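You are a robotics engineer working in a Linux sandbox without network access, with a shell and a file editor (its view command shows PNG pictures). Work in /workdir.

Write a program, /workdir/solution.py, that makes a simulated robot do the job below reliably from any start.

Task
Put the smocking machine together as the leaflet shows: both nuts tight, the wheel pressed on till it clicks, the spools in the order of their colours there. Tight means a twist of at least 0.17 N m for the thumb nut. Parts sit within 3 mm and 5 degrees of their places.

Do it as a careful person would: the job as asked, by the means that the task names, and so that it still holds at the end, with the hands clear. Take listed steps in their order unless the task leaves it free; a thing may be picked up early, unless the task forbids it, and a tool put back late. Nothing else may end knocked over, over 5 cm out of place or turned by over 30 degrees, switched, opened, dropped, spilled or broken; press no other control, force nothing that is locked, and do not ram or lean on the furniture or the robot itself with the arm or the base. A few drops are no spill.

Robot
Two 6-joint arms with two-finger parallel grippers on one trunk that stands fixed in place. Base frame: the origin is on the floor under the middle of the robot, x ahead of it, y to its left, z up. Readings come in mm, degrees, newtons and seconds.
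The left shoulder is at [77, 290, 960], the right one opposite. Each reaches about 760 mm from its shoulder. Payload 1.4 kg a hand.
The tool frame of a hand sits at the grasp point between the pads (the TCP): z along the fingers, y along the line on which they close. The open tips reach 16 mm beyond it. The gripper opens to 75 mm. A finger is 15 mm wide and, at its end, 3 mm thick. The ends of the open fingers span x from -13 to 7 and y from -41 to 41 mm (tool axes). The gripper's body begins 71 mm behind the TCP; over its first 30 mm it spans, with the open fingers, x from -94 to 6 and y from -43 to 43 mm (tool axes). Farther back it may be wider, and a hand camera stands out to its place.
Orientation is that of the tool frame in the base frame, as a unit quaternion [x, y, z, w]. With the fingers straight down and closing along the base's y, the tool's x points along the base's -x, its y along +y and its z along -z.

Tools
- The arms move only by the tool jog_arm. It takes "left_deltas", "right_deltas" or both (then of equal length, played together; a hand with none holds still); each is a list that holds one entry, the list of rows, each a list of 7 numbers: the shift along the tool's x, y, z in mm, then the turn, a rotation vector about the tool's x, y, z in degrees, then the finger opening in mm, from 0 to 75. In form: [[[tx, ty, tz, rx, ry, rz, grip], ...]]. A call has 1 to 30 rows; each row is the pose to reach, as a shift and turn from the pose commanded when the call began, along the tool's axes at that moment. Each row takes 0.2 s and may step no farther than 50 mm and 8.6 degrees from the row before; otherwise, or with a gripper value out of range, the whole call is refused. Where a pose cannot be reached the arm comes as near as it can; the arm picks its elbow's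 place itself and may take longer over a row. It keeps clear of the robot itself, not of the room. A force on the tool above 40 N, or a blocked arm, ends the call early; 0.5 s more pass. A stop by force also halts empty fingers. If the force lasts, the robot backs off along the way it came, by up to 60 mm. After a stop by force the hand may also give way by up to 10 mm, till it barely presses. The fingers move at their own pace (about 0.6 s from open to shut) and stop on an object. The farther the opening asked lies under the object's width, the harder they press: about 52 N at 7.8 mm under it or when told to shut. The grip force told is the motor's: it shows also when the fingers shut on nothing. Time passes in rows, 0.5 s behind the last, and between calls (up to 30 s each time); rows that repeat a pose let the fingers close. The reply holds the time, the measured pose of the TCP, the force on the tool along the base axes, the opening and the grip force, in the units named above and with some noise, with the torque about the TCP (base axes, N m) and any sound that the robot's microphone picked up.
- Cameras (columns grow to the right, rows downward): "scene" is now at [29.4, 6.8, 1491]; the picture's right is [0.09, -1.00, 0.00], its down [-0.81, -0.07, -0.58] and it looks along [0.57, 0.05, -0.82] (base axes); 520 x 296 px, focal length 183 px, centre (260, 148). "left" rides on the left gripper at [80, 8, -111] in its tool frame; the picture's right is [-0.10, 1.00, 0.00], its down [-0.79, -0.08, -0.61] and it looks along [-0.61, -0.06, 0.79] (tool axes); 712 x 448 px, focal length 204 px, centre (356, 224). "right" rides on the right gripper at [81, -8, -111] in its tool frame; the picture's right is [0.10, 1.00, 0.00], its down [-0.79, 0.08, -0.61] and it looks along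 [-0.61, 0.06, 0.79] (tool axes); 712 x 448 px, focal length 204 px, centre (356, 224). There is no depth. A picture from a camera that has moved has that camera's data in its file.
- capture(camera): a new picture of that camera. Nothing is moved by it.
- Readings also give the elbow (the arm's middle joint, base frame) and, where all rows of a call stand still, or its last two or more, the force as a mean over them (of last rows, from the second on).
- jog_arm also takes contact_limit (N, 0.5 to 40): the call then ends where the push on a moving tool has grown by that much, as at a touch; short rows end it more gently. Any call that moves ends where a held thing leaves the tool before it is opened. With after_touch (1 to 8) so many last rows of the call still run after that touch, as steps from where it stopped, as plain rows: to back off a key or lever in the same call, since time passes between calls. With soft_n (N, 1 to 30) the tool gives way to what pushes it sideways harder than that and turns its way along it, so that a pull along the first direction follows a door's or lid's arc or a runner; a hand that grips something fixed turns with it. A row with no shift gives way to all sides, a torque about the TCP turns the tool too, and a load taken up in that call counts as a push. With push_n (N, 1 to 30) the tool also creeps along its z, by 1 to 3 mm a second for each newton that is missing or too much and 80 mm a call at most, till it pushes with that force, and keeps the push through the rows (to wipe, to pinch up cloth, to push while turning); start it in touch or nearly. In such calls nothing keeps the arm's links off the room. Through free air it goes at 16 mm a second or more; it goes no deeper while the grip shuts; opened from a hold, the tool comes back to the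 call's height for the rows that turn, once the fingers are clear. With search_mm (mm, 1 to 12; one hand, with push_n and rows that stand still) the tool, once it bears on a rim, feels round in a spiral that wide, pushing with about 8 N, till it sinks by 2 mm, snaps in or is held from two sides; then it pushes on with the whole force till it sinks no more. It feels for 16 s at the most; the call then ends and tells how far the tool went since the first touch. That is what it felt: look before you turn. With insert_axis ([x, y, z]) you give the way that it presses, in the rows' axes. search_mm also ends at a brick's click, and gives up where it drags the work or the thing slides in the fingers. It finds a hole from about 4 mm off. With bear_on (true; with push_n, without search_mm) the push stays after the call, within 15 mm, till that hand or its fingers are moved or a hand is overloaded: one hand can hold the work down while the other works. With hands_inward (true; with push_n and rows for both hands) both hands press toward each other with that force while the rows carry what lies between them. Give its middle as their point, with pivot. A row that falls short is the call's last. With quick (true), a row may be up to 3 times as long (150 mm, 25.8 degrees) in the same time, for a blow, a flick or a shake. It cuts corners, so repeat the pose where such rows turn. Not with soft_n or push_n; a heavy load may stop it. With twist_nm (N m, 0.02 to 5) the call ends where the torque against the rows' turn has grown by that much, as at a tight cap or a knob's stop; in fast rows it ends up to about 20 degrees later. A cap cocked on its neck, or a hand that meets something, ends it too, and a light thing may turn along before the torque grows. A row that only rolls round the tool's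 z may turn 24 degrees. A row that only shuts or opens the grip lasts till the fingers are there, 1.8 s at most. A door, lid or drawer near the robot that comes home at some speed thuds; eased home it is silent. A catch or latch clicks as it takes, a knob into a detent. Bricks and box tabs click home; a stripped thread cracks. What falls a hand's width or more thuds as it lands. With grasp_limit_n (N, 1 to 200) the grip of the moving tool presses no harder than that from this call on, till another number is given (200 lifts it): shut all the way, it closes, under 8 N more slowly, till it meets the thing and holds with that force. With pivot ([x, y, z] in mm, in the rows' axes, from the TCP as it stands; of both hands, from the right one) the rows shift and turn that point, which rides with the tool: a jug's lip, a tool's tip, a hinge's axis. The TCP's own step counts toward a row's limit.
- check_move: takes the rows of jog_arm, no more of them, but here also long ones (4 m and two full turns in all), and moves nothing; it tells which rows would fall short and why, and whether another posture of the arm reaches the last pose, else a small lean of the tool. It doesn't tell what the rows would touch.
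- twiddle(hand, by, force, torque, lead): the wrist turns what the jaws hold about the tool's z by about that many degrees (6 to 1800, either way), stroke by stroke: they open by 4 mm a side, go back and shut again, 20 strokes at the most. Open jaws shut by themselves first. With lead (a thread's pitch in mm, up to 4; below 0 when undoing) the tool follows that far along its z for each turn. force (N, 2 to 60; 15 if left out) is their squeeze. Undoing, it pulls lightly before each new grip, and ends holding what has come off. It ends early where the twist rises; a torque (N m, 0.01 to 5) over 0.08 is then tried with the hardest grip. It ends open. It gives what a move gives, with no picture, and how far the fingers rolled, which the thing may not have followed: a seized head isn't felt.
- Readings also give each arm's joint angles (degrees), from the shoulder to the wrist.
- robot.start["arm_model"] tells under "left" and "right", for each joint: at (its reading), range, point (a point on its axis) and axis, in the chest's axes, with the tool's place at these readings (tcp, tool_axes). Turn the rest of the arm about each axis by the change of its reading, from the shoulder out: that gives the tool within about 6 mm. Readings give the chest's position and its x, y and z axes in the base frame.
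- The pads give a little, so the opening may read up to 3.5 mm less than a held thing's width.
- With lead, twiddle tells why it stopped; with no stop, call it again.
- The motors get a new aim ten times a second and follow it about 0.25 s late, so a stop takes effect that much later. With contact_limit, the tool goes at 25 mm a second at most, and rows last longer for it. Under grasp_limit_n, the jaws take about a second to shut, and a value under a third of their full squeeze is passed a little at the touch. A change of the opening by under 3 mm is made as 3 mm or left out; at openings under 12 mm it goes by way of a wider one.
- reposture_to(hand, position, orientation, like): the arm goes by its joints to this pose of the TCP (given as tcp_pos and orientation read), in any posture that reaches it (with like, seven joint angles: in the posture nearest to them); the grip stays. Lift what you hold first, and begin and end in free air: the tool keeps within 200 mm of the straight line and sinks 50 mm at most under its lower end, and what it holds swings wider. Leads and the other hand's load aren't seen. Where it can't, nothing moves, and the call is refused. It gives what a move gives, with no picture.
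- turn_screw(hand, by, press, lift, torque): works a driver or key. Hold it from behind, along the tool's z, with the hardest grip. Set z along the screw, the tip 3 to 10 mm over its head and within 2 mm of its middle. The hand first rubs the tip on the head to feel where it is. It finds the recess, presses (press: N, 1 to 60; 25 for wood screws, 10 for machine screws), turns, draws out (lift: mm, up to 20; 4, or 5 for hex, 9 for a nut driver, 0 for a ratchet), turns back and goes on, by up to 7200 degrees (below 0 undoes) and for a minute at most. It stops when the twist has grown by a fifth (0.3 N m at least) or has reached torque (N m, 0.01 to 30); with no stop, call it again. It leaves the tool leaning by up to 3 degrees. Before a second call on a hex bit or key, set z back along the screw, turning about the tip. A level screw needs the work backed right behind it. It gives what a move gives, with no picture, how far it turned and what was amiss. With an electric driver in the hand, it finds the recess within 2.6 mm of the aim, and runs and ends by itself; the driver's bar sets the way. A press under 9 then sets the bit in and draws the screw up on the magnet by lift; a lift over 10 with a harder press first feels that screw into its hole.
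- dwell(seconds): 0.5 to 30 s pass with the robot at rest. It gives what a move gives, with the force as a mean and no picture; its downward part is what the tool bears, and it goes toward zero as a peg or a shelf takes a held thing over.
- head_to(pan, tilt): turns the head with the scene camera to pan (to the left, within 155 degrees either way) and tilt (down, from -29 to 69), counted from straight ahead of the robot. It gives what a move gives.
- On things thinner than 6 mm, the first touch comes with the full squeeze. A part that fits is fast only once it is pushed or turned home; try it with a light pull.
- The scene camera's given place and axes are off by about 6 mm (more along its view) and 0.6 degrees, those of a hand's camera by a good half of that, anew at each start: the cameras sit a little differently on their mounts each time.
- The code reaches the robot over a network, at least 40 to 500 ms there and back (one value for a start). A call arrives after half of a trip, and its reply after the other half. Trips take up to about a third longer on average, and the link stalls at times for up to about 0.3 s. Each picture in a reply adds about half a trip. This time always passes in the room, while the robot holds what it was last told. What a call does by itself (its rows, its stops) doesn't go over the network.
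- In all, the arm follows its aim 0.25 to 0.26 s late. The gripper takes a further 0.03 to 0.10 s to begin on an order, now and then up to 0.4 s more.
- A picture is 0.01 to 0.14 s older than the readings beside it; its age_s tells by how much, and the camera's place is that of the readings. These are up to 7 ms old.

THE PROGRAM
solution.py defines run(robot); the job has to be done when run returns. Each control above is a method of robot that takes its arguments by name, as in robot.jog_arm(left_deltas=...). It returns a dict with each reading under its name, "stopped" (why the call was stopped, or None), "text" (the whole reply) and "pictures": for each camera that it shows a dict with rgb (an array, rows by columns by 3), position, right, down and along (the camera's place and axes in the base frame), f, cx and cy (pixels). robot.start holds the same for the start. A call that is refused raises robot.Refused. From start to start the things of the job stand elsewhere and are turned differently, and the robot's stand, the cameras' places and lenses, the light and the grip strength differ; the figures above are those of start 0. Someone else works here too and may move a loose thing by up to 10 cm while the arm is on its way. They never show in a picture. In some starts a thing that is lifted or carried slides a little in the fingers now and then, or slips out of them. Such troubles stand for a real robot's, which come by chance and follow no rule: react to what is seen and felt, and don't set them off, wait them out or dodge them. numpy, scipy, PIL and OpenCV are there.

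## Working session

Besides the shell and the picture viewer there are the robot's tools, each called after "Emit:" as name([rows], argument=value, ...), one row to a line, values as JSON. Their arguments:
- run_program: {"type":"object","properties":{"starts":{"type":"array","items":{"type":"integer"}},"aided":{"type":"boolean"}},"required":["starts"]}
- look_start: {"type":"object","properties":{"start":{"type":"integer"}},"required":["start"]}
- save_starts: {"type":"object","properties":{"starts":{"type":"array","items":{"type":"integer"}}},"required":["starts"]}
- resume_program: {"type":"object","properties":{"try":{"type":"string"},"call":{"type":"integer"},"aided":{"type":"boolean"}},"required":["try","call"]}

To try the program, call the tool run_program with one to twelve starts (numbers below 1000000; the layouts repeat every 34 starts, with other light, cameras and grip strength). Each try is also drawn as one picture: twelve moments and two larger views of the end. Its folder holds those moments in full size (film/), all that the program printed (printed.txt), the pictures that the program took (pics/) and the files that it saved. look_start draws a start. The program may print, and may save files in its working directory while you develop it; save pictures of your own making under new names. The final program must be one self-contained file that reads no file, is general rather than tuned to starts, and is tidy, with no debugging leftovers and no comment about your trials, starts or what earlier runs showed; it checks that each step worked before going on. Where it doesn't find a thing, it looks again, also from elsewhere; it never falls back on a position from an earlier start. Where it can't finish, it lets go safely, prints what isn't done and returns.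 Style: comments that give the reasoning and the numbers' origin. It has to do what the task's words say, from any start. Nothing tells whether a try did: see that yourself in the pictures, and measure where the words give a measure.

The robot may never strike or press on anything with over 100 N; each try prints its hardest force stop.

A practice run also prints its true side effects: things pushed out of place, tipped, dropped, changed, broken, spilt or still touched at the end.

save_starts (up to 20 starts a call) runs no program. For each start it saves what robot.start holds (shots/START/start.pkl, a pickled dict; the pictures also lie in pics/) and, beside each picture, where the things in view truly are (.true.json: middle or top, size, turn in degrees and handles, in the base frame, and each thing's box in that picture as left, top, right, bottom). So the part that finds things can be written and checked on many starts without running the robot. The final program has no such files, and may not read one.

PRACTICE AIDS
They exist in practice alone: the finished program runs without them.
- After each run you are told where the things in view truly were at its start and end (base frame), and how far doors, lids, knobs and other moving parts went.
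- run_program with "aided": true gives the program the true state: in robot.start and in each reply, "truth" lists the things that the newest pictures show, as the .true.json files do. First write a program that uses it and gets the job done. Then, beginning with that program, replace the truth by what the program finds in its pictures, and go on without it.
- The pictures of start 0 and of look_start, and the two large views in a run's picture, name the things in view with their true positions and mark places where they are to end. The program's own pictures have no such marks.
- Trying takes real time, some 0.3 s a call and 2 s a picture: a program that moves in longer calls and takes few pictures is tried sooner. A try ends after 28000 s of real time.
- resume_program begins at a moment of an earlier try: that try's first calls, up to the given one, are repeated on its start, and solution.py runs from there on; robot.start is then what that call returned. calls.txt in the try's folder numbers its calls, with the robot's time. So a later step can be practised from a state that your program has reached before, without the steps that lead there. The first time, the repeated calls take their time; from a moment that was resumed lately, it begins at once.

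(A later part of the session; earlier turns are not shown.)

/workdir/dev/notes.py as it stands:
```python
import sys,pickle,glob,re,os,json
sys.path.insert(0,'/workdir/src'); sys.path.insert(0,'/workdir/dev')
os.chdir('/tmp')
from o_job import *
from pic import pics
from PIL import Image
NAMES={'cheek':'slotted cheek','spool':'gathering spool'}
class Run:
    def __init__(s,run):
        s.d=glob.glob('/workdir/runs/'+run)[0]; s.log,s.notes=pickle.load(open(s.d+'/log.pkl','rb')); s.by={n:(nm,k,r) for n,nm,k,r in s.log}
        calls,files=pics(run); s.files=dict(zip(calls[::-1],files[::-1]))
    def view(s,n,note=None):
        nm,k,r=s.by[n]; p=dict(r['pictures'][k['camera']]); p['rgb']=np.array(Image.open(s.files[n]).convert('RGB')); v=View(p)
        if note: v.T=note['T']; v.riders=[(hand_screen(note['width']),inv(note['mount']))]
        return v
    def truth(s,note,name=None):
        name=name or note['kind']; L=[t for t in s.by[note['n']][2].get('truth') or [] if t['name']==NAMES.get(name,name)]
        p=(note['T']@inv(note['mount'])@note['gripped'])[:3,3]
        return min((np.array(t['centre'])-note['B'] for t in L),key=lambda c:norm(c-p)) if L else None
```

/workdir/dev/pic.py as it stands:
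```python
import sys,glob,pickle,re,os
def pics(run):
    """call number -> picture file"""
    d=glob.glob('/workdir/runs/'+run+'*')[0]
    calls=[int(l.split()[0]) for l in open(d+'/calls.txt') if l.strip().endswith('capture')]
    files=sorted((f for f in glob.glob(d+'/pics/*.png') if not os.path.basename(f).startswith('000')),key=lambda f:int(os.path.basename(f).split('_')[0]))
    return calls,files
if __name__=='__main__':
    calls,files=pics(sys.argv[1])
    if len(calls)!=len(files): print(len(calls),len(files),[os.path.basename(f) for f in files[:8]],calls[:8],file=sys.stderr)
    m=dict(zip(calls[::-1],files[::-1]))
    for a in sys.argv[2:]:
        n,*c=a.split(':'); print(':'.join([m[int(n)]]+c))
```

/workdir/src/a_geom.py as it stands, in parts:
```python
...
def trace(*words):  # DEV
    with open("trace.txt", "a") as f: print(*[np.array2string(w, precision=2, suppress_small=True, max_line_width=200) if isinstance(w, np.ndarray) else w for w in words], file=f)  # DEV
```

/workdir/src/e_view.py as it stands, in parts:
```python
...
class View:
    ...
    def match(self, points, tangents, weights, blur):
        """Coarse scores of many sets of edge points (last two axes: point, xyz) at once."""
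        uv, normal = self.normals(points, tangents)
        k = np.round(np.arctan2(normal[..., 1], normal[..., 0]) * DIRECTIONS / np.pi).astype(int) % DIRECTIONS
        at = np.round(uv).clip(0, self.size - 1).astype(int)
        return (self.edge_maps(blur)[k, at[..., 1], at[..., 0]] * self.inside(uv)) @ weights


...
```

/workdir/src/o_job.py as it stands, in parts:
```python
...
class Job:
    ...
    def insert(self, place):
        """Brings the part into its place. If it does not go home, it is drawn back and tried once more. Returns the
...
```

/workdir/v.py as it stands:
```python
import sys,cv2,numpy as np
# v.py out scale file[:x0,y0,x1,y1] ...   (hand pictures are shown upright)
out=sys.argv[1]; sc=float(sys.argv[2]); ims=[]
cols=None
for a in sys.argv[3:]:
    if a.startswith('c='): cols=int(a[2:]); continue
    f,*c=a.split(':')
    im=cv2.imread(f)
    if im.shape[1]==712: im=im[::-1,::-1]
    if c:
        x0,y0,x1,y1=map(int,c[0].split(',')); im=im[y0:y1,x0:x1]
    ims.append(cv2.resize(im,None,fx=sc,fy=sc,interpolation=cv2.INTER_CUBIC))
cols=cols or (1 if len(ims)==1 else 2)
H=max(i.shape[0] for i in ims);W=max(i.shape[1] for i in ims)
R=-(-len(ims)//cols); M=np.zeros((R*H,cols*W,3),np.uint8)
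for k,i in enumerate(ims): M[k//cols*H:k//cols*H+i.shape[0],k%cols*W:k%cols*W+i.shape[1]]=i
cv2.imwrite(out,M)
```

```bash
cd /workdir; sed -n '170,235p' runs/034_start255/trace.txt | grep -v "^look\|  miss" | cut -c1-150 | head -36; sed -n '80,120p' runs/034_start242/trace.txt | grep -v "^look\|  miss" | cut -c1-150;  sed -n '176,222p' runs/034_start268/trace.txt | grep -v "^look\|  miss" | cut -c1-150
```

```text
===== bearing block [-84.23 291.9  756.19] left 2.7 to [ 25. -85. 800.] call 128
  base 0.84 1214 [-0.43 -0.97 -0.13] [-0.43 -0.97 -0.13]
sight bearing block 0.71 214 [-0.    0.07  0.04  0.14  0.08  0.67] #131 T(0.2 0.0 -0.2)
  base 0.84 1147 [ 0.09 -0.06 -0.01] [-0.33 -1.03 -0.15]
sight bearing block 0.67 207 [ 0.03 -0.01  0.05  0.16  0.11 -0.03] #136 T(0.2 0.0 -0.3)
  base 0.83 1142 [ 0.11 -0.18 -0.02] [-0.32 -1.16 -0.16]
sight bearing block 0.61 188 [-0.08 -0.06  0.05  0.07  0.1   0.2 ] #138 T(0.3 0.1 -0.3)
  width 18.0 19.0 [-3.43 -0.75  2.13]
  base 0.83 1134 [-0.49  0.04 -0.17] [-0.92 -0.93 -0.3 ]
  hold 0.71 182 alt 0.72 182 [ 0.  -0.1 -0.1 -0.1  0.2  0. ] [-0.  -0.1 -0.1 -0.   0.   0. ] 18.0 [-0.9  0.4 -2.5] #141 T(-0.0 0.3 0.1)
  base 0.70 1639 [0.16 1.   0.32] [-0.26  0.02  0.19]
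  hold 0.78 199 [-0.  -0.1 -0.1 -0.   0.1  0. ] 18.0 [-0.3  0.5  2.5] #144 T(-0.2 -0.1 -0.0)
  base 0.69 1699 [ 0.09  0.04 -0.04] [-0.18  0.06  0.15]
  hold 0.79 200 [-0.  -0.1 -0.  -0.  -0.   0. ] 18.0 [ 1.4 -0.7  1.6] #148 T(0.4 0.3 -0.3)
  base 0.61 1513 [0.33 0.13 0.08] [0.07 0.16 0.26]
  hold 0.75 188 [-0.1 -0.1 -0.  -0.  -0.  -0. ] 18.0 [-5.4  6.   6.4] #150 T(-0.2 -0.1 0.2)
  rim 27 [0. 0. 0.] 26.8 [-5.4  6.   6.4] [ 2.25 -3.14  0.  ]
  base 0.69 1682 [ 0.22  0.13 -0.  ] [-0.04  0.15  0.18]
  hold 0.79 201 [-0.  -0.1 -0.  -0.  -0.   0. ] 18.0 [-3.2  1.9 -2. ] #153 T(-0.3 -0.2 -0.1)
  base 0.59 1455 [0.49 0.22 0.07] [0.23 0.25 0.26]
  hold 0.75 174 [-0.1 -0.1 -0.1  0.   0.1 -0. ] 18.0 [-3.8  1.3  9.2] #155 T(0.7 0.1 0.4)
  rim 27 [-1.41  1.96  0.  ] 26.6 [-3.8  1.3  9.2] [-1.75 -2.32  0.  ]
  base 0.70 1657 [0.35 0.17 0.08] [0.09 0.19 0.26]
  hold 0.76 192 [-0.  -0.1 -0.  -0.   0.  -0. ] 18.0 [-2.6  1.9 -2.3] #157 T(-0.1 0.4 -0.1)
  base 0.65 1569 [ 0.25 -0.    0.02] [-0.02  0.02  0.2 ]
  hold 0.75 180 [-0.1 -0.2 -0.  -0.   0.  -0. ] 18.0 [-4.2  4.7 10. ] #159 T(0.3 0.2 -0.1)
  rim 27 [-0.73  2.85  0.  ] 27.1 [-4.2  4.7 10. ] [-0.19  3.69  0.  ]
  base 0.69 1615 [0.37 0.03 0.03] [0.1  0.06 0.22]
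  hold 0.77 192 [-0.1 -0.2 -0.  -0.   0.1 -0. ] 18.0 [-7.7  8.1 -1. ] #161 T(0.4 -0.1 0.1)
  base 0.60 1461 [0.55 0.19 0.06] [0.28 0.21 0.25]
  hold 0.79 196 [-0.1 -0.1 -0.1 -0.   0.1 -0. ] 18.0 [-6.5  4.7  7.7] #163 T(0.4 -0.2 0.1)
  rim 27 [-1.97  1.96  0.  ] 26.9 [-6.5  4.7  7.7] [-2.36  0.    0.  ]
  base 0.66 1612 [0.4  0.11 0.03] [0.13 0.14 0.22]
  hold 0.77 196 [-0.  -0.1  0.  -0.   0.   0. ] 18.0 [-6.9  6.3 -0.2] #165 T(0.5 0.1 0.3)
  base 0.60 1509 [0.5  0.09 0.08] [0.24 0.11 0.27]
  hold 0.76 194 [-0.  -0.1 -0.  -0.   0.1 -0. ] 18.0 [ 1.1 -1.3  9.9] #167 T(0.5 -0.2 0.2)
===== cheek [ 49.9  285.35 750.8 ] left 1.5 to [ 25.07  84.93 752.99] call 75
sight cheek 0.61 277 [ 0.05 -1.19 -0.04 -0.83 -0.   -0.22] #78 T(0.1 0.3 -0.0)
sight cheek 0.63 291 [ 0.59 -0.33 -0.04 -0.31  0.22 -0.11] #80 T(-0.7 0.4 0.0)
sight cheek 0.69 351 [-0.18  0.47  0.1   0.18  0.05 -0.1 ] #82 T(-0.5 0.1 -0.1)
  width 11.4 12.0 [ 0.2  -0.39  3.72]
  hold 0.60 226 alt 0.61 231 [ 0.2  0.1  0.1  0.2 -0.4 -0. ] [ 0.1  0.1 -0.   0.2 -0.2 -0. ] 11.4 [ 1.6 -0.3 -5.2] #85 T(-0.9 -0.5 0.0)
  base 0.74 1568 [ 0.25 -0.15  0.08] [ 0.19 -0.18 -0.01]
  hold 0.54 208 alt 0.63 247 [-3.5  0.2 -2.9  0.3  3.2  0.2] [ 0.1 -0.1 -0.7 -0.  -0.5  0.2] 11.4 [-0.2  0.5  1.6] #87 T(-1.0 0.3 -2.0)
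  base 0.74 1608 [ 0.26 -0.12  0.09] [ 0.2  -0.15 -0.  ]
  hold 0.54 207 alt 0.59 235 [-3.   0.1 -3.3  0.3  3.3  0.3] [-0.1 -0.  -0.9  0.1 -0.3  0.3] 11.4 [-1.5  0.   1.2] #89 T(-1.3 -0.5 -1.9)
  base 0.73 1582 [ 0.24 -0.03  0.06] [ 0.19 -0.06 -0.03]
  hold 0.52 199 [ 0.1  0.1 -0.5  0.2 -0.3  0.2] 11.4 [-6.   3.8  5. ] #91 T(-1.4 0.1 -2.4)
  rim 12 [0. 0. 0.] 13.1 [-6.   3.8  5. ] [ 1.75 -0.1   0.  ]
  base 0.74 1602 [ 0.24 -0.14  0.07] [ 0.18 -0.17 -0.02]
  hold 0.55 210 alt 0.60 212 [-3.4 -0.  -3.   0.2  3.5  0.2] [ 0.1  0.1 -0.7  0.2 -0.5  0.3] 11.4 [-3.1  2.9 -1.7] #93 T(-1.0 -0.4 -2.1)
  base 0.74 1612 [ 0.26 -0.11  0.04] [ 0.21 -0.14 -0.05]
  hold 0.56 217 [-0.2  0.  -0.9  0.1 -0.2  0.3] 11.4 [-3.9  3.4  6.7] #95 T(-1.4 0.2 -2.0)
  rim 12 [-1.09  0.06  0.  ] 12.7 [-3.9  3.4  6.7] [ 0.49 -0.19  0.  ]
  base 0.74 1622 [ 0.25 -0.09  0.05] [ 0.19 -0.12 -0.04]
  hold 0.56 213 alt 0.59 220 [-3.6  0.  -2.6  0.2  3.3  0.2] [-0.  -0.  -0.8  0.1 -0.4  0.3] 11.4 [ 9.6 -7.2 -1.9] #97 T(-1.3 -0.5 -1.9)
  base 0.73 1585 [ 0.3  -0.21  0.04] [ 0.24 -0.24 -0.05]
  hold 0.54 207 [ 0.1  0.  -0.6  0.1 -0.5  0.3] 11.4 [-7.4  6.7  5.3] #99 T(-1.1 0.2 -2.2)
  rim 12 [-1.28  0.13  0.  ] 13.0 [-7.4  6.7  5.3] [ 1.41 -0.21  0.  ]
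  base 0.75 1623 [ 0.25 -0.12  0.03] [ 0.19 -0.15 -0.06]
===== bearing block [  6.79 365.93 756.26] left 4.2 to [ 24.64 -84.79 800.  ] call 137
sight bearing block 0.53 146 [-0.5   0.06 -0.    0.06  0.11  0.29] #140 T(0.7 0.0 -0.3)
sight bearing block 0.46 127 [ 0.03 -0.24 -0.01 -0.04  0.03 -1.13] #142 T(0.7 0.3 -0.2)
sight bearing block 0.50 138 [-0.27  0.23 -0.    0.04  0.05  0.74] #148 T(0.9 0.0 -0.2)
  width 17.9 19.0 [-1.18 -0.23  2.46]
  hold 0.46 105 alt 0.47 103 [ 0.3  0.1  0.  -0.4  0.9  0. ] [ 0.1  0.   0.2 -0.   0.   0. ] 17.9 [ 0.9 -0.4 -3.9] #151 T(1.0 0.3 0.1)
  base 0.67 1546 [ 0.04 -0.2   0.15] [-0.24  0.03  0.1 ]
  hold 0.60 134 alt 0.62 132 [ 0.5  0.  -0.2 -0.1  0.7  0.1] [ 0.1  0.   0.  -0.   0.1  0.1] 17.9 [-1.8  2.6  2.3] #154 T(0.8 -0.3 -0.4)
  base 0.68 1584 [ 0.11 -0.24  0.12] [-0.17 -0.01  0.07]
  hold 0.62 144 alt 0.62 142 [ 0.7 -0.  -0.3 -0.   0.5 -0. ] [ 0.1 -0.   0.  -0.   0.1 -0. ] 17.9 [-4.3  5.6  1.2] #156 T(0.7 -0.6 -0.6)
  base 0.69 1701 [ 0.21 -0.23  0.2 ] [-0.07  0.    0.15]
  hold 0.60 114 [ 0.1 -0.1  0.1 -0.  -0.1  0. ] 17.9 [-5.2  4.9 -1.8] #158 T(0.6 -0.4 0.1)
  rim 27 [0. 0. 0.] 18.9 [-5.2  4.9 -1.8] [-1.31  0.15  0.  ]
  base 0.68 1825 [ 0.37 -0.04  0.17] [0.09 0.19 0.12]
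  hold 0.58 67 [ 0.1 -0.2  0.2 -0.1  0.1 -0. ] 17.9 [-6.4  8.7  0.7] #160 T(1.2 -0.1 0.0)
  seat 7.0 [-6.4  8.7  0.7]
  base 0.69 1827 [ 0.34 -0.01  0.18] [0.06 0.22 0.13]
  hold 0.56 62 [ 0.1 -0.2  0.2 -0.   0.  -0. ] 17.9 [-2.  -0.4 10.1] #162 T(1.4 0.1 -0.8)
  seat 6.8 [-2.  -0.4 10.1]
  base 0.68 1813 [0.34 0.01 0.21] [0.06 0.24 0.17]
  hold 0.58 80 [ 0.  -0.3  0.2 -0.  -0.  -0. ] 17.9 [-4.7  1.8  8.6] #164 T(1.5 0.4 -0.9)
  seat 6.9 [-4.7  1.8  8.6]
  base 0.68 1800 [ 0.44 -0.01  0.23] [0.16 0.22 0.19]
  hold 0.55 64 [ 0.  -0.1  0.2 -0.   0.  -0. ] 17.9 [-7.6  6.2  8. ] #167 T(1.5 0.1 -0.8)
  seat 6.8 [-7.6  6.2  8. ]
  base 0.68 1806 [0.6  0.01 0.24] [0.32 0.24 0.19]
  hold 0.58 75 [ 0.  -0.2  0.2 -0.   0.  -0. ] 17.9 [-4.1  0.3  8.8] #170 T(0.6 0.1 -0.8)
  seat 6.8 [-4.1  0.3  8.8]
```

```bash
cd /workdir; python v.py /tmp/a.png 1 runs/034_start255/dbg_0148.jpg runs/034_start255/dbg_0150.jpg runs/034_start255/dbg_0163.jpg runs/034_start255/dbg_0167.jpg $(ls runs/034_start253/dbg_02[6-9]*.jpg | sed -n '5,8p') runs/034_start268/dbg_0156.jpg runs/034_start268/dbg_0158.jpg runs/034_start268/dbg_0162.jpg runs/034_start268/dbg_0170.jpg c=4; python - <<'E'
import sys; sys.path.insert(0,'/workdir/dev')
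from notes import *
for run,ns in (('034_start255',(148,150,163,167,200,226)),('034_start253',(270,275,285,300)),('034_start268',(156,158,162,170,185))):
  R=Run(run); B=R.notes[0]['B']
  for n in ns:
    r=R.by[n][2]
    print(run,n,[(t['name'][:5],(t['centre']-B).round().astype(int).tolist(),t['yaw'],t['tilt']) for t in r.get('truth') or [] if t['name'] in('bearing block','slotted cheek','drive roller') and t['centre'][2]>780])
E
```

```text
034_start255 148 [('slott', [25, 85, 795], -90.0, 0), ('slott', [25, -85, 795], -90.0, 0), ('beari', [28, -83, 829], 90.0, 0), ('drive', [25, -9, 787], -180.0, 90)]
034_start255 150 [('slott', [25, 85, 795], -90.0, 0), ('slott', [25, -88, 796], -90.0, 5), ('beari', [27, -88, 827], 90.0, 1), ('drive', [25, -11, 787], -125.0, 90)]
034_start255 163 [('slott', [25, 85, 795], -90.0, 0), ('slott', [26, -87, 796], -90.0, 4), ('beari', [23, -85, 827], 90.0, 1), ('drive', [25, -11, 787], -132.0, 90)]
034_start255 167 [('slott', [25, 85, 795], -90.0, 0), ('slott', [26, -87, 796], -90.0, 4), ('beari', [27, -86, 827], 90.0, 1), ('drive', [25, -12, 787], -131.0, 90)]
034_start255 200 [('slott', [25, 84, 795], -90.0, 0), ('slott', [26, -87, 796], -90.0, 3), ('beari', [26, -86, 827], 90.0, 1), ('drive', [26, -15, 787], -136.0, 90)]
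034_start255 226 [('slott', [25, 84, 795], -90.0, 0), ('slott', [26, -87, 796], -90.0, 3), ('beari', [27, -86, 827], 90.0, 1), ('drive', [26, -16, 787], -136.0, 90)]
034_start253 270 [('slott', [25, 85, 795], -90.0, 0), ('beari', [25, 87, 832], 91.0, 0), ('slott', [25, -85, 795], -90.0, 0), ('beari', [25, -84, 800], 90.0, 0), ('drive', [25, -9, 787], 0.0, 90)]
034_start253 275 [('slott', [25, 85, 795], -90.0, 0), ('beari', [24, 86, 830], 90.0, 0), ('slott', [25, -85, 795], -90.0, 0), ('beari', [25, -85, 800], 90.0, 0), ('drive', [25, -9, 787], 0.0, 90)]
034_start253 285 [('slott', [26, 83, 796], -90.0, 3), ('beari', [25, 85, 827], 90.0, 1), ('slott', [25, -85, 795], -90.0, 0), ('beari', [25, -85, 800], 90.0, 0), ('drive', [25, -9, 787], 0.0, 90)]
034_start253 300 [('slott', [26, 85, 795], -90.0, 0), ('beari', [19, 89, 829], 90.0, 1), ('slott', [25, -85, 795], -90.0, 0), ('beari', [25, -86, 800], 90.0, 0), ('drive', [25, -10, 787], 0.0, 90)]
034_start268 156 [('slott', [25, 85, 795], -90.0, 0), ('beari', [26, -85, 830], -90.0, 0), ('slott', [25, -85, 795], -90.0, 0), ('drive', [24, -12, 787], 0.0, 90)]
034_start268 158 [('slott', [25, 85, 795], -90.0, 0), ('beari', [24, -85, 819], -90.0, 0), ('slott', [25, -85, 795], -90.0, 0), ('drive', [24, -12, 787], 0.0, 90)]
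034_start268 162 [('slott', [25, 85, 795], -90.0, 0), ('beari', [26, -85, 806], -90.0, 1), ('slott', [25, -85, 795], -90.0, 0), ('drive', [25, -12, 787], 0.0, 90)]
034_start268 170 [('slott', [25, 85, 795], -90.0, 0), ('beari', [26, -85, 806], -90.0, 2), ('slott', [26, -86, 795], -90.0, 0), ('drive', [25, -13, 787], 0.0, 90)]
034_start268 185 [('slott', [25, 85, 795], -90.0, 0), ('beari', [27, -85, 806], -90.0, 2), ('slott', [26, -85, 795], -90.0, 0), ('drive', [26, -14, 787], 1.0, 90)]
```

View /tmp/a.png

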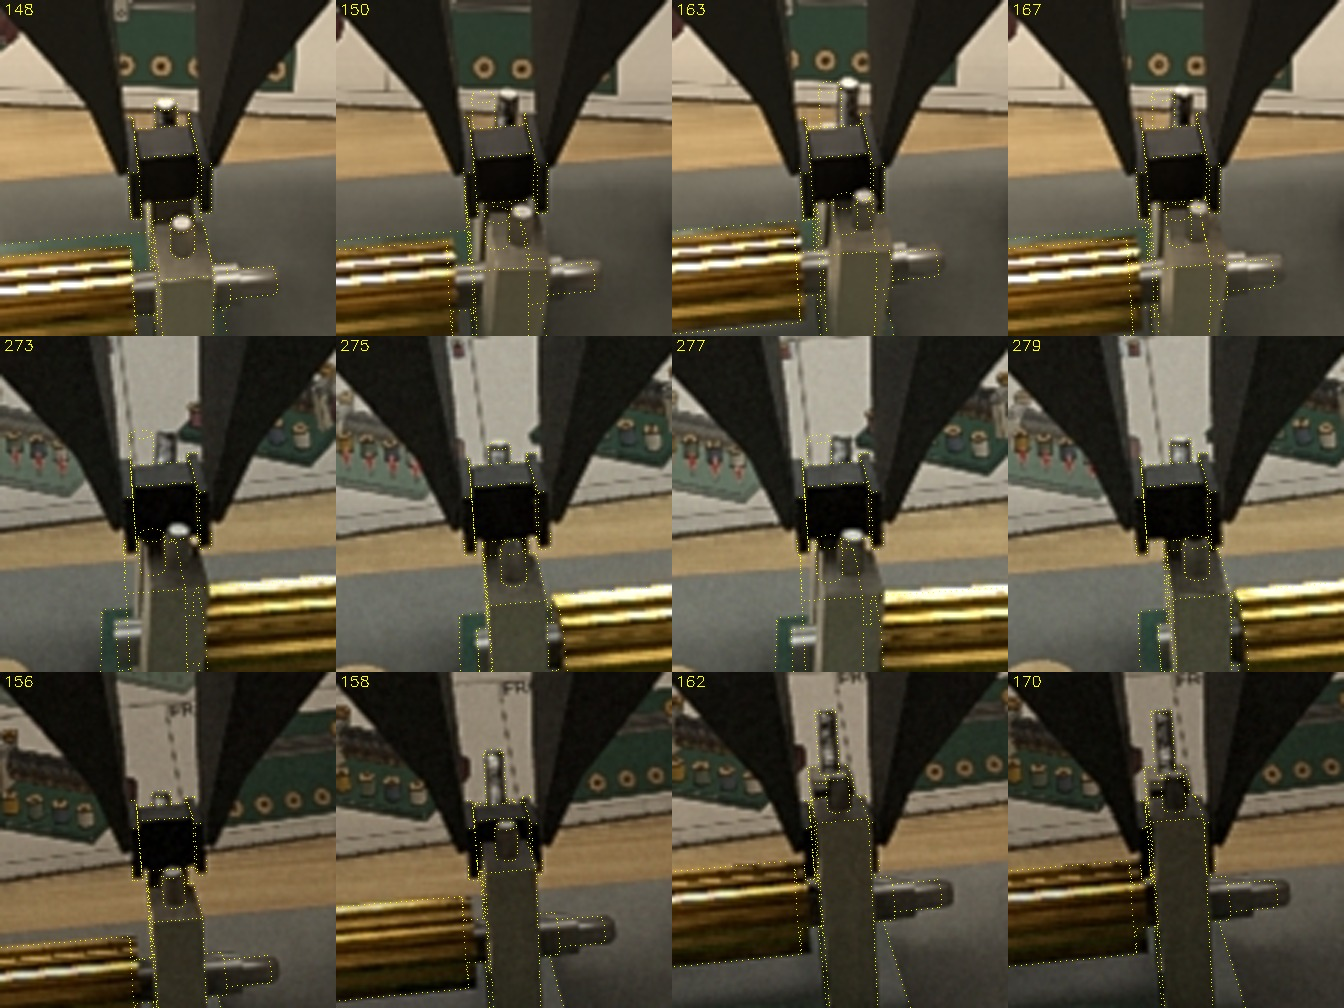

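```bash
cd /workdir; cat > dev/s9.py <<'E'
import glob,re,numpy as np,collections
A=collections.defaultdict(list)
for d in sorted(glob.glob('/workdir/runs/03[34]_*/trace.txt')):
    kind=None;c=collections.Counter()
    for l in list(open(d))+['=====  x [']:
        m=re.match(r'===== ([a-z ]+) \[',l)
        if m:
            for k,v in c.items(): A[k].append(v)
            kind=m[1];c=collections.Counter()
        m=re.match(r'  rim ([\d.]+) ',l)
        if m: c[kind,m[1]]+=1
for k in sorted(A): print(k,len(A[k]),sorted(collections.Counter(A[k]).items()))
E
python dev/s9.py; python dev/mv.py '034_*' | cut -c1-160 | head -50
```

```text
('bearing block', '27') 49 [(1, 23), (2, 16), (3, 2), (4, 3), (6, 2), (7, 1), (11, 1), (18, 1)]
('cheek', '12') 49 [(1, 37), (2, 7), (3, 3), (4, 1), (18, 1)]
('drive roller', '35') 24 [(1, 24)]
('hand wheel', '10') 20 [(1, 15), (2, 4), (3, 1)]
('spool', '22') 100 [(1, 85), (2, 12), (3, 3)]
('thumb nut', '8.7') 38 [(1, 28), (2, 7), (3, 2), (4, 1)]
('top roller', '9') 23 [(1, 23)]
('top strap', '17.5') 44 [(1, 41), (2, 2), (6, 1)]
('top strap', '7.7') 44 [(1, 42), (2, 1), (9, 1)]
034_start238
  730 r/l thumb nut [552 -14 836]->[552  -9 836] tilt 0->4 dist 53 open [0.0, 0.0]
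034_start242
  169 l slotted cheek [435 239 794]->[431 239 791] tilt 6->0 dist 23 open [25.4]
  476 l top strap [451  41 753]->[510  59 753] tilt 0->0 dist 153 open [39.0]
034_start244
  583 r drive roller [485 -61 787]->[485 -56 787] tilt 90->90 dist 108 open [0.0]
034_start246

034_start248

034_start253
  727 l gathering spool [532  78 764]->[530  86 764] tilt 0->0 dist 15 open [0.0]
  729 r thumb nut [553  40 836]->[553  35 836] tilt 4->1 dist 71 open [0.0]
034_start255
  671 l top strap [435 134 824]->[435 129 825] tilt 0->5 dist 33 open [0.0]
  671 l thumb nut [452 134 836]->[452 128 836] tilt 0->5 dist 25 open [0.0]
  796 r thumb nut [452 130 836]->[452 135 836] tilt 3->0 dist 203 open [0.0]
034_start257
  267 r thumb nut [ 344 -290  756]->[ 404 -343  756] tilt 0->0 dist 35 open [44.6]
034_start261
  215 l bearing block [548 353 756]->[528 269 756] tilt 0->0 dist 39 open [39.0]
  762 r drive roller [586  -8 787]->[586 -13 787] tilt 90->90 dist 116 open [0.0]
034_start263
  51 l top strap [586 161 753]->[650 153 753] tilt 0->0 dist 76 open [32.0]
  334 l top strap [660 331 753]->[672 342 753] tilt 0->0 dist 19 open [0.0]
  358 l top strap [692 343 754]->[693 343 753] tilt 1->19 dist 29 open [69.7]
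  400 l top strap [574  91 841]->[571 120 753] tilt 4->180 dist 26 open [27.8]
034_start264
  291 l top strap [392 360 758]->[391 362 756] tilt 75->90 dist 16 open [63.0]
  549 r top strap [435  85 824]->[435  90 825] tilt 0->5 dist 211 open [0.0]
  549 r drive roller [435 -12 787]->[435  -4 787] tilt 90->90 dist 114 open [0.0]
  549 r thumb nut [451  85 836]->[451  91 836] tilt 0->5 dist 213 open [0.0]
034_start268
  735 l thumb nut [504  87 846]->[537 172 763] tilt 16->130 dist 28 open [36.8]
  822 l thumb nut [537 172 763]->[557 144 756] tilt 130->0 dist 27 open [0.0]
  998 r top strap [485  84 824]->[485  90 825] tilt 0->5 dist 206 open [0.0]
  998 r drive roller [486 -11 787]->[486  -3 787] tilt 90->90 dist 109 open [0.0]
  998 r thumb nut [502  85 836]->[502  91 836] tilt 0->5 dist 210 open [0.0]
```

```bash
cd /workdir; grep -B14 -A6 "does not reach there" runs/034_start246/trace.txt | grep -v "^look\|  base" | cut -c1-150 | head -30; grep "found spool\|TROUBLE\|weak\|sight spool 0\.[0-4]" runs/034_start238/trace.txt | cut -c1-130; cat runs/034_start238/printed.txt | tail -22
```

```text
sits top roller 0.69 793 [-1.6   0.34  0.94  0.54  0.01  0.86] [0.69 0.63 0.66] [ 25.18  -0.24 812.97]
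tipped -85.27677577320254 0.68 1062 [ 0.26  0.29  0.41  0.12 -0.26  0.72] [-0.11  0.33  0.48]
DONE right thumb nut 408 993.8
===== thumb nut [-198.09 -346.18  750.73] left 12.0 to [ 41.88  84.72 835.46] call 408
  flip 0.78 0.67
sight thumb nut 0.78 129 [ 0.57 -0.1  -1.22  5.51  3.89  5.  ] #412 T(-1.5 0.3 0.5)
  miss [ 0.42 -3.06  5.76]
  miss [ 1.69 -1.98  2.75]
  miss [ 0.26  0.24 -0.83]
sight thumb nut 0.84 143 [ 0.21  0.78 -1.19  5.9   4.03  0.55] #416 T(-1.7 -0.5 1.7)
TROUBLE left thumb nut the left arm does not reach there 416 1034.0
found spool [-35.28 433.75 751.48] [ 1.    0.   -0.01] False 96 0.63 0.86
found spool [ 50.95 340.1  764.3 ] [0.01 0.01 1.  ] False 143 0.77 0.84
found spool [ 65.82 140.02 764.08] [ 0.01 -0.    1.  ] False 139 0.77 0.87
found spool [-122.06  175.08  764.12] [-0.01 -0.01  1.  ] False 127 0.72 0.75
found spool [-158.89  321.9   764.12] [ 0.01 -0.01  1.  ] False 155 0.81 0.92
  weak top roller [  70.58 -250.16  766.98] 0.48 861
found spool [-36.17 433.94 751.74] [ 1.   -0.   -0.01] False 94 0.64 0.83
  weak top roller [  70.58 -250.16  766.98] 0.48 861
  weak top roller [  70.58 -250.16  766.98] 0.48 861
TROUBLE right bearing block the bearing block is not where it was 178 441.0
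  weak top roller [  70.58 -250.16  766.98] 0.46 486
  weak top roller [  70.58 -250.16  766.98] 0.46 486
  weak top roller [  70.58 -250.16  766.98] 0.46 486
  weak top roller [  70.58 -250.16  766.98] 0.46 486
TROUBLE right bearing block the bearing block is not where it was 203 510.4
  weak top roller [  70.58 -250.16  766.98] 0.49 483
  weak top roller [  70.58 -250.16  766.98] 0.49 483
  weak top roller [  70.58 -250.16  766.98] 0.49 483
  weak top roller [  70.58 -250.16  766.98] 0.49 483
TROUBLE right bearing block the bearing block is not where it was 267 695.1
found spool [ 65.6  139.85 763.96] [ 0. -0.  1.] False 152 0.82 0.89
found spool [-122.04  175.    764.02] [ 0. -0.  1.] False 143 0.79 0.82
found spool [-159.19  321.72  764.09] [-0. -0.  1.] False 119 0.70 0.89
found spool [-36.23 432.06 751.62] [1.   0.   0.02] False 93 0.58 0.78
found spool [ 55.82 343.65 760.89] [1. 0. 0.] False 48 0.53 0.24
  weak spool [-36.23 432.06 751.62] 0.43 530
  weak spool [ 55.82 343.65 760.89] 0.36 210
TROUBLE top roller things have moved about the top roller 347 894.1
  weak top roller [  70.54 -250.08  761.17] 0.43 452
TROUBLE spool 1 from the left a spool is missing 790 2113.6
  weak spool [ 55.82 343.65 760.89] 0.39 400
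found spool [-36.32 433.93 751.52] [ 1. -0. -0.] False 100 0.65 0.82
  weak spool [ 55.82 343.65 760.89] 0.39 400
  weak spool [ 55.82 343.65 760.89] 0.39 400
  weak spool [ 55.82 343.65 760.89] 0.20 325
TROUBLE spool 2 from the left things have moved about the spool 842 2255.0
found spool [ 50.97 340.16 764.15] [ 0.01 -0.    1.  ] False 164 0.82 0.85
right bearing block: the bearing block is not where it was
right bearing block: the bearing block is not where it was
right bearing block: the bearing block is not where it was
top roller: things have moved about the top roller
spool 1 from the left: a spool is missing
spool 2 from the left: things have moved about the spool
not done: drive roller
clock 2628 calls 992 real 4494 cpu 575
```

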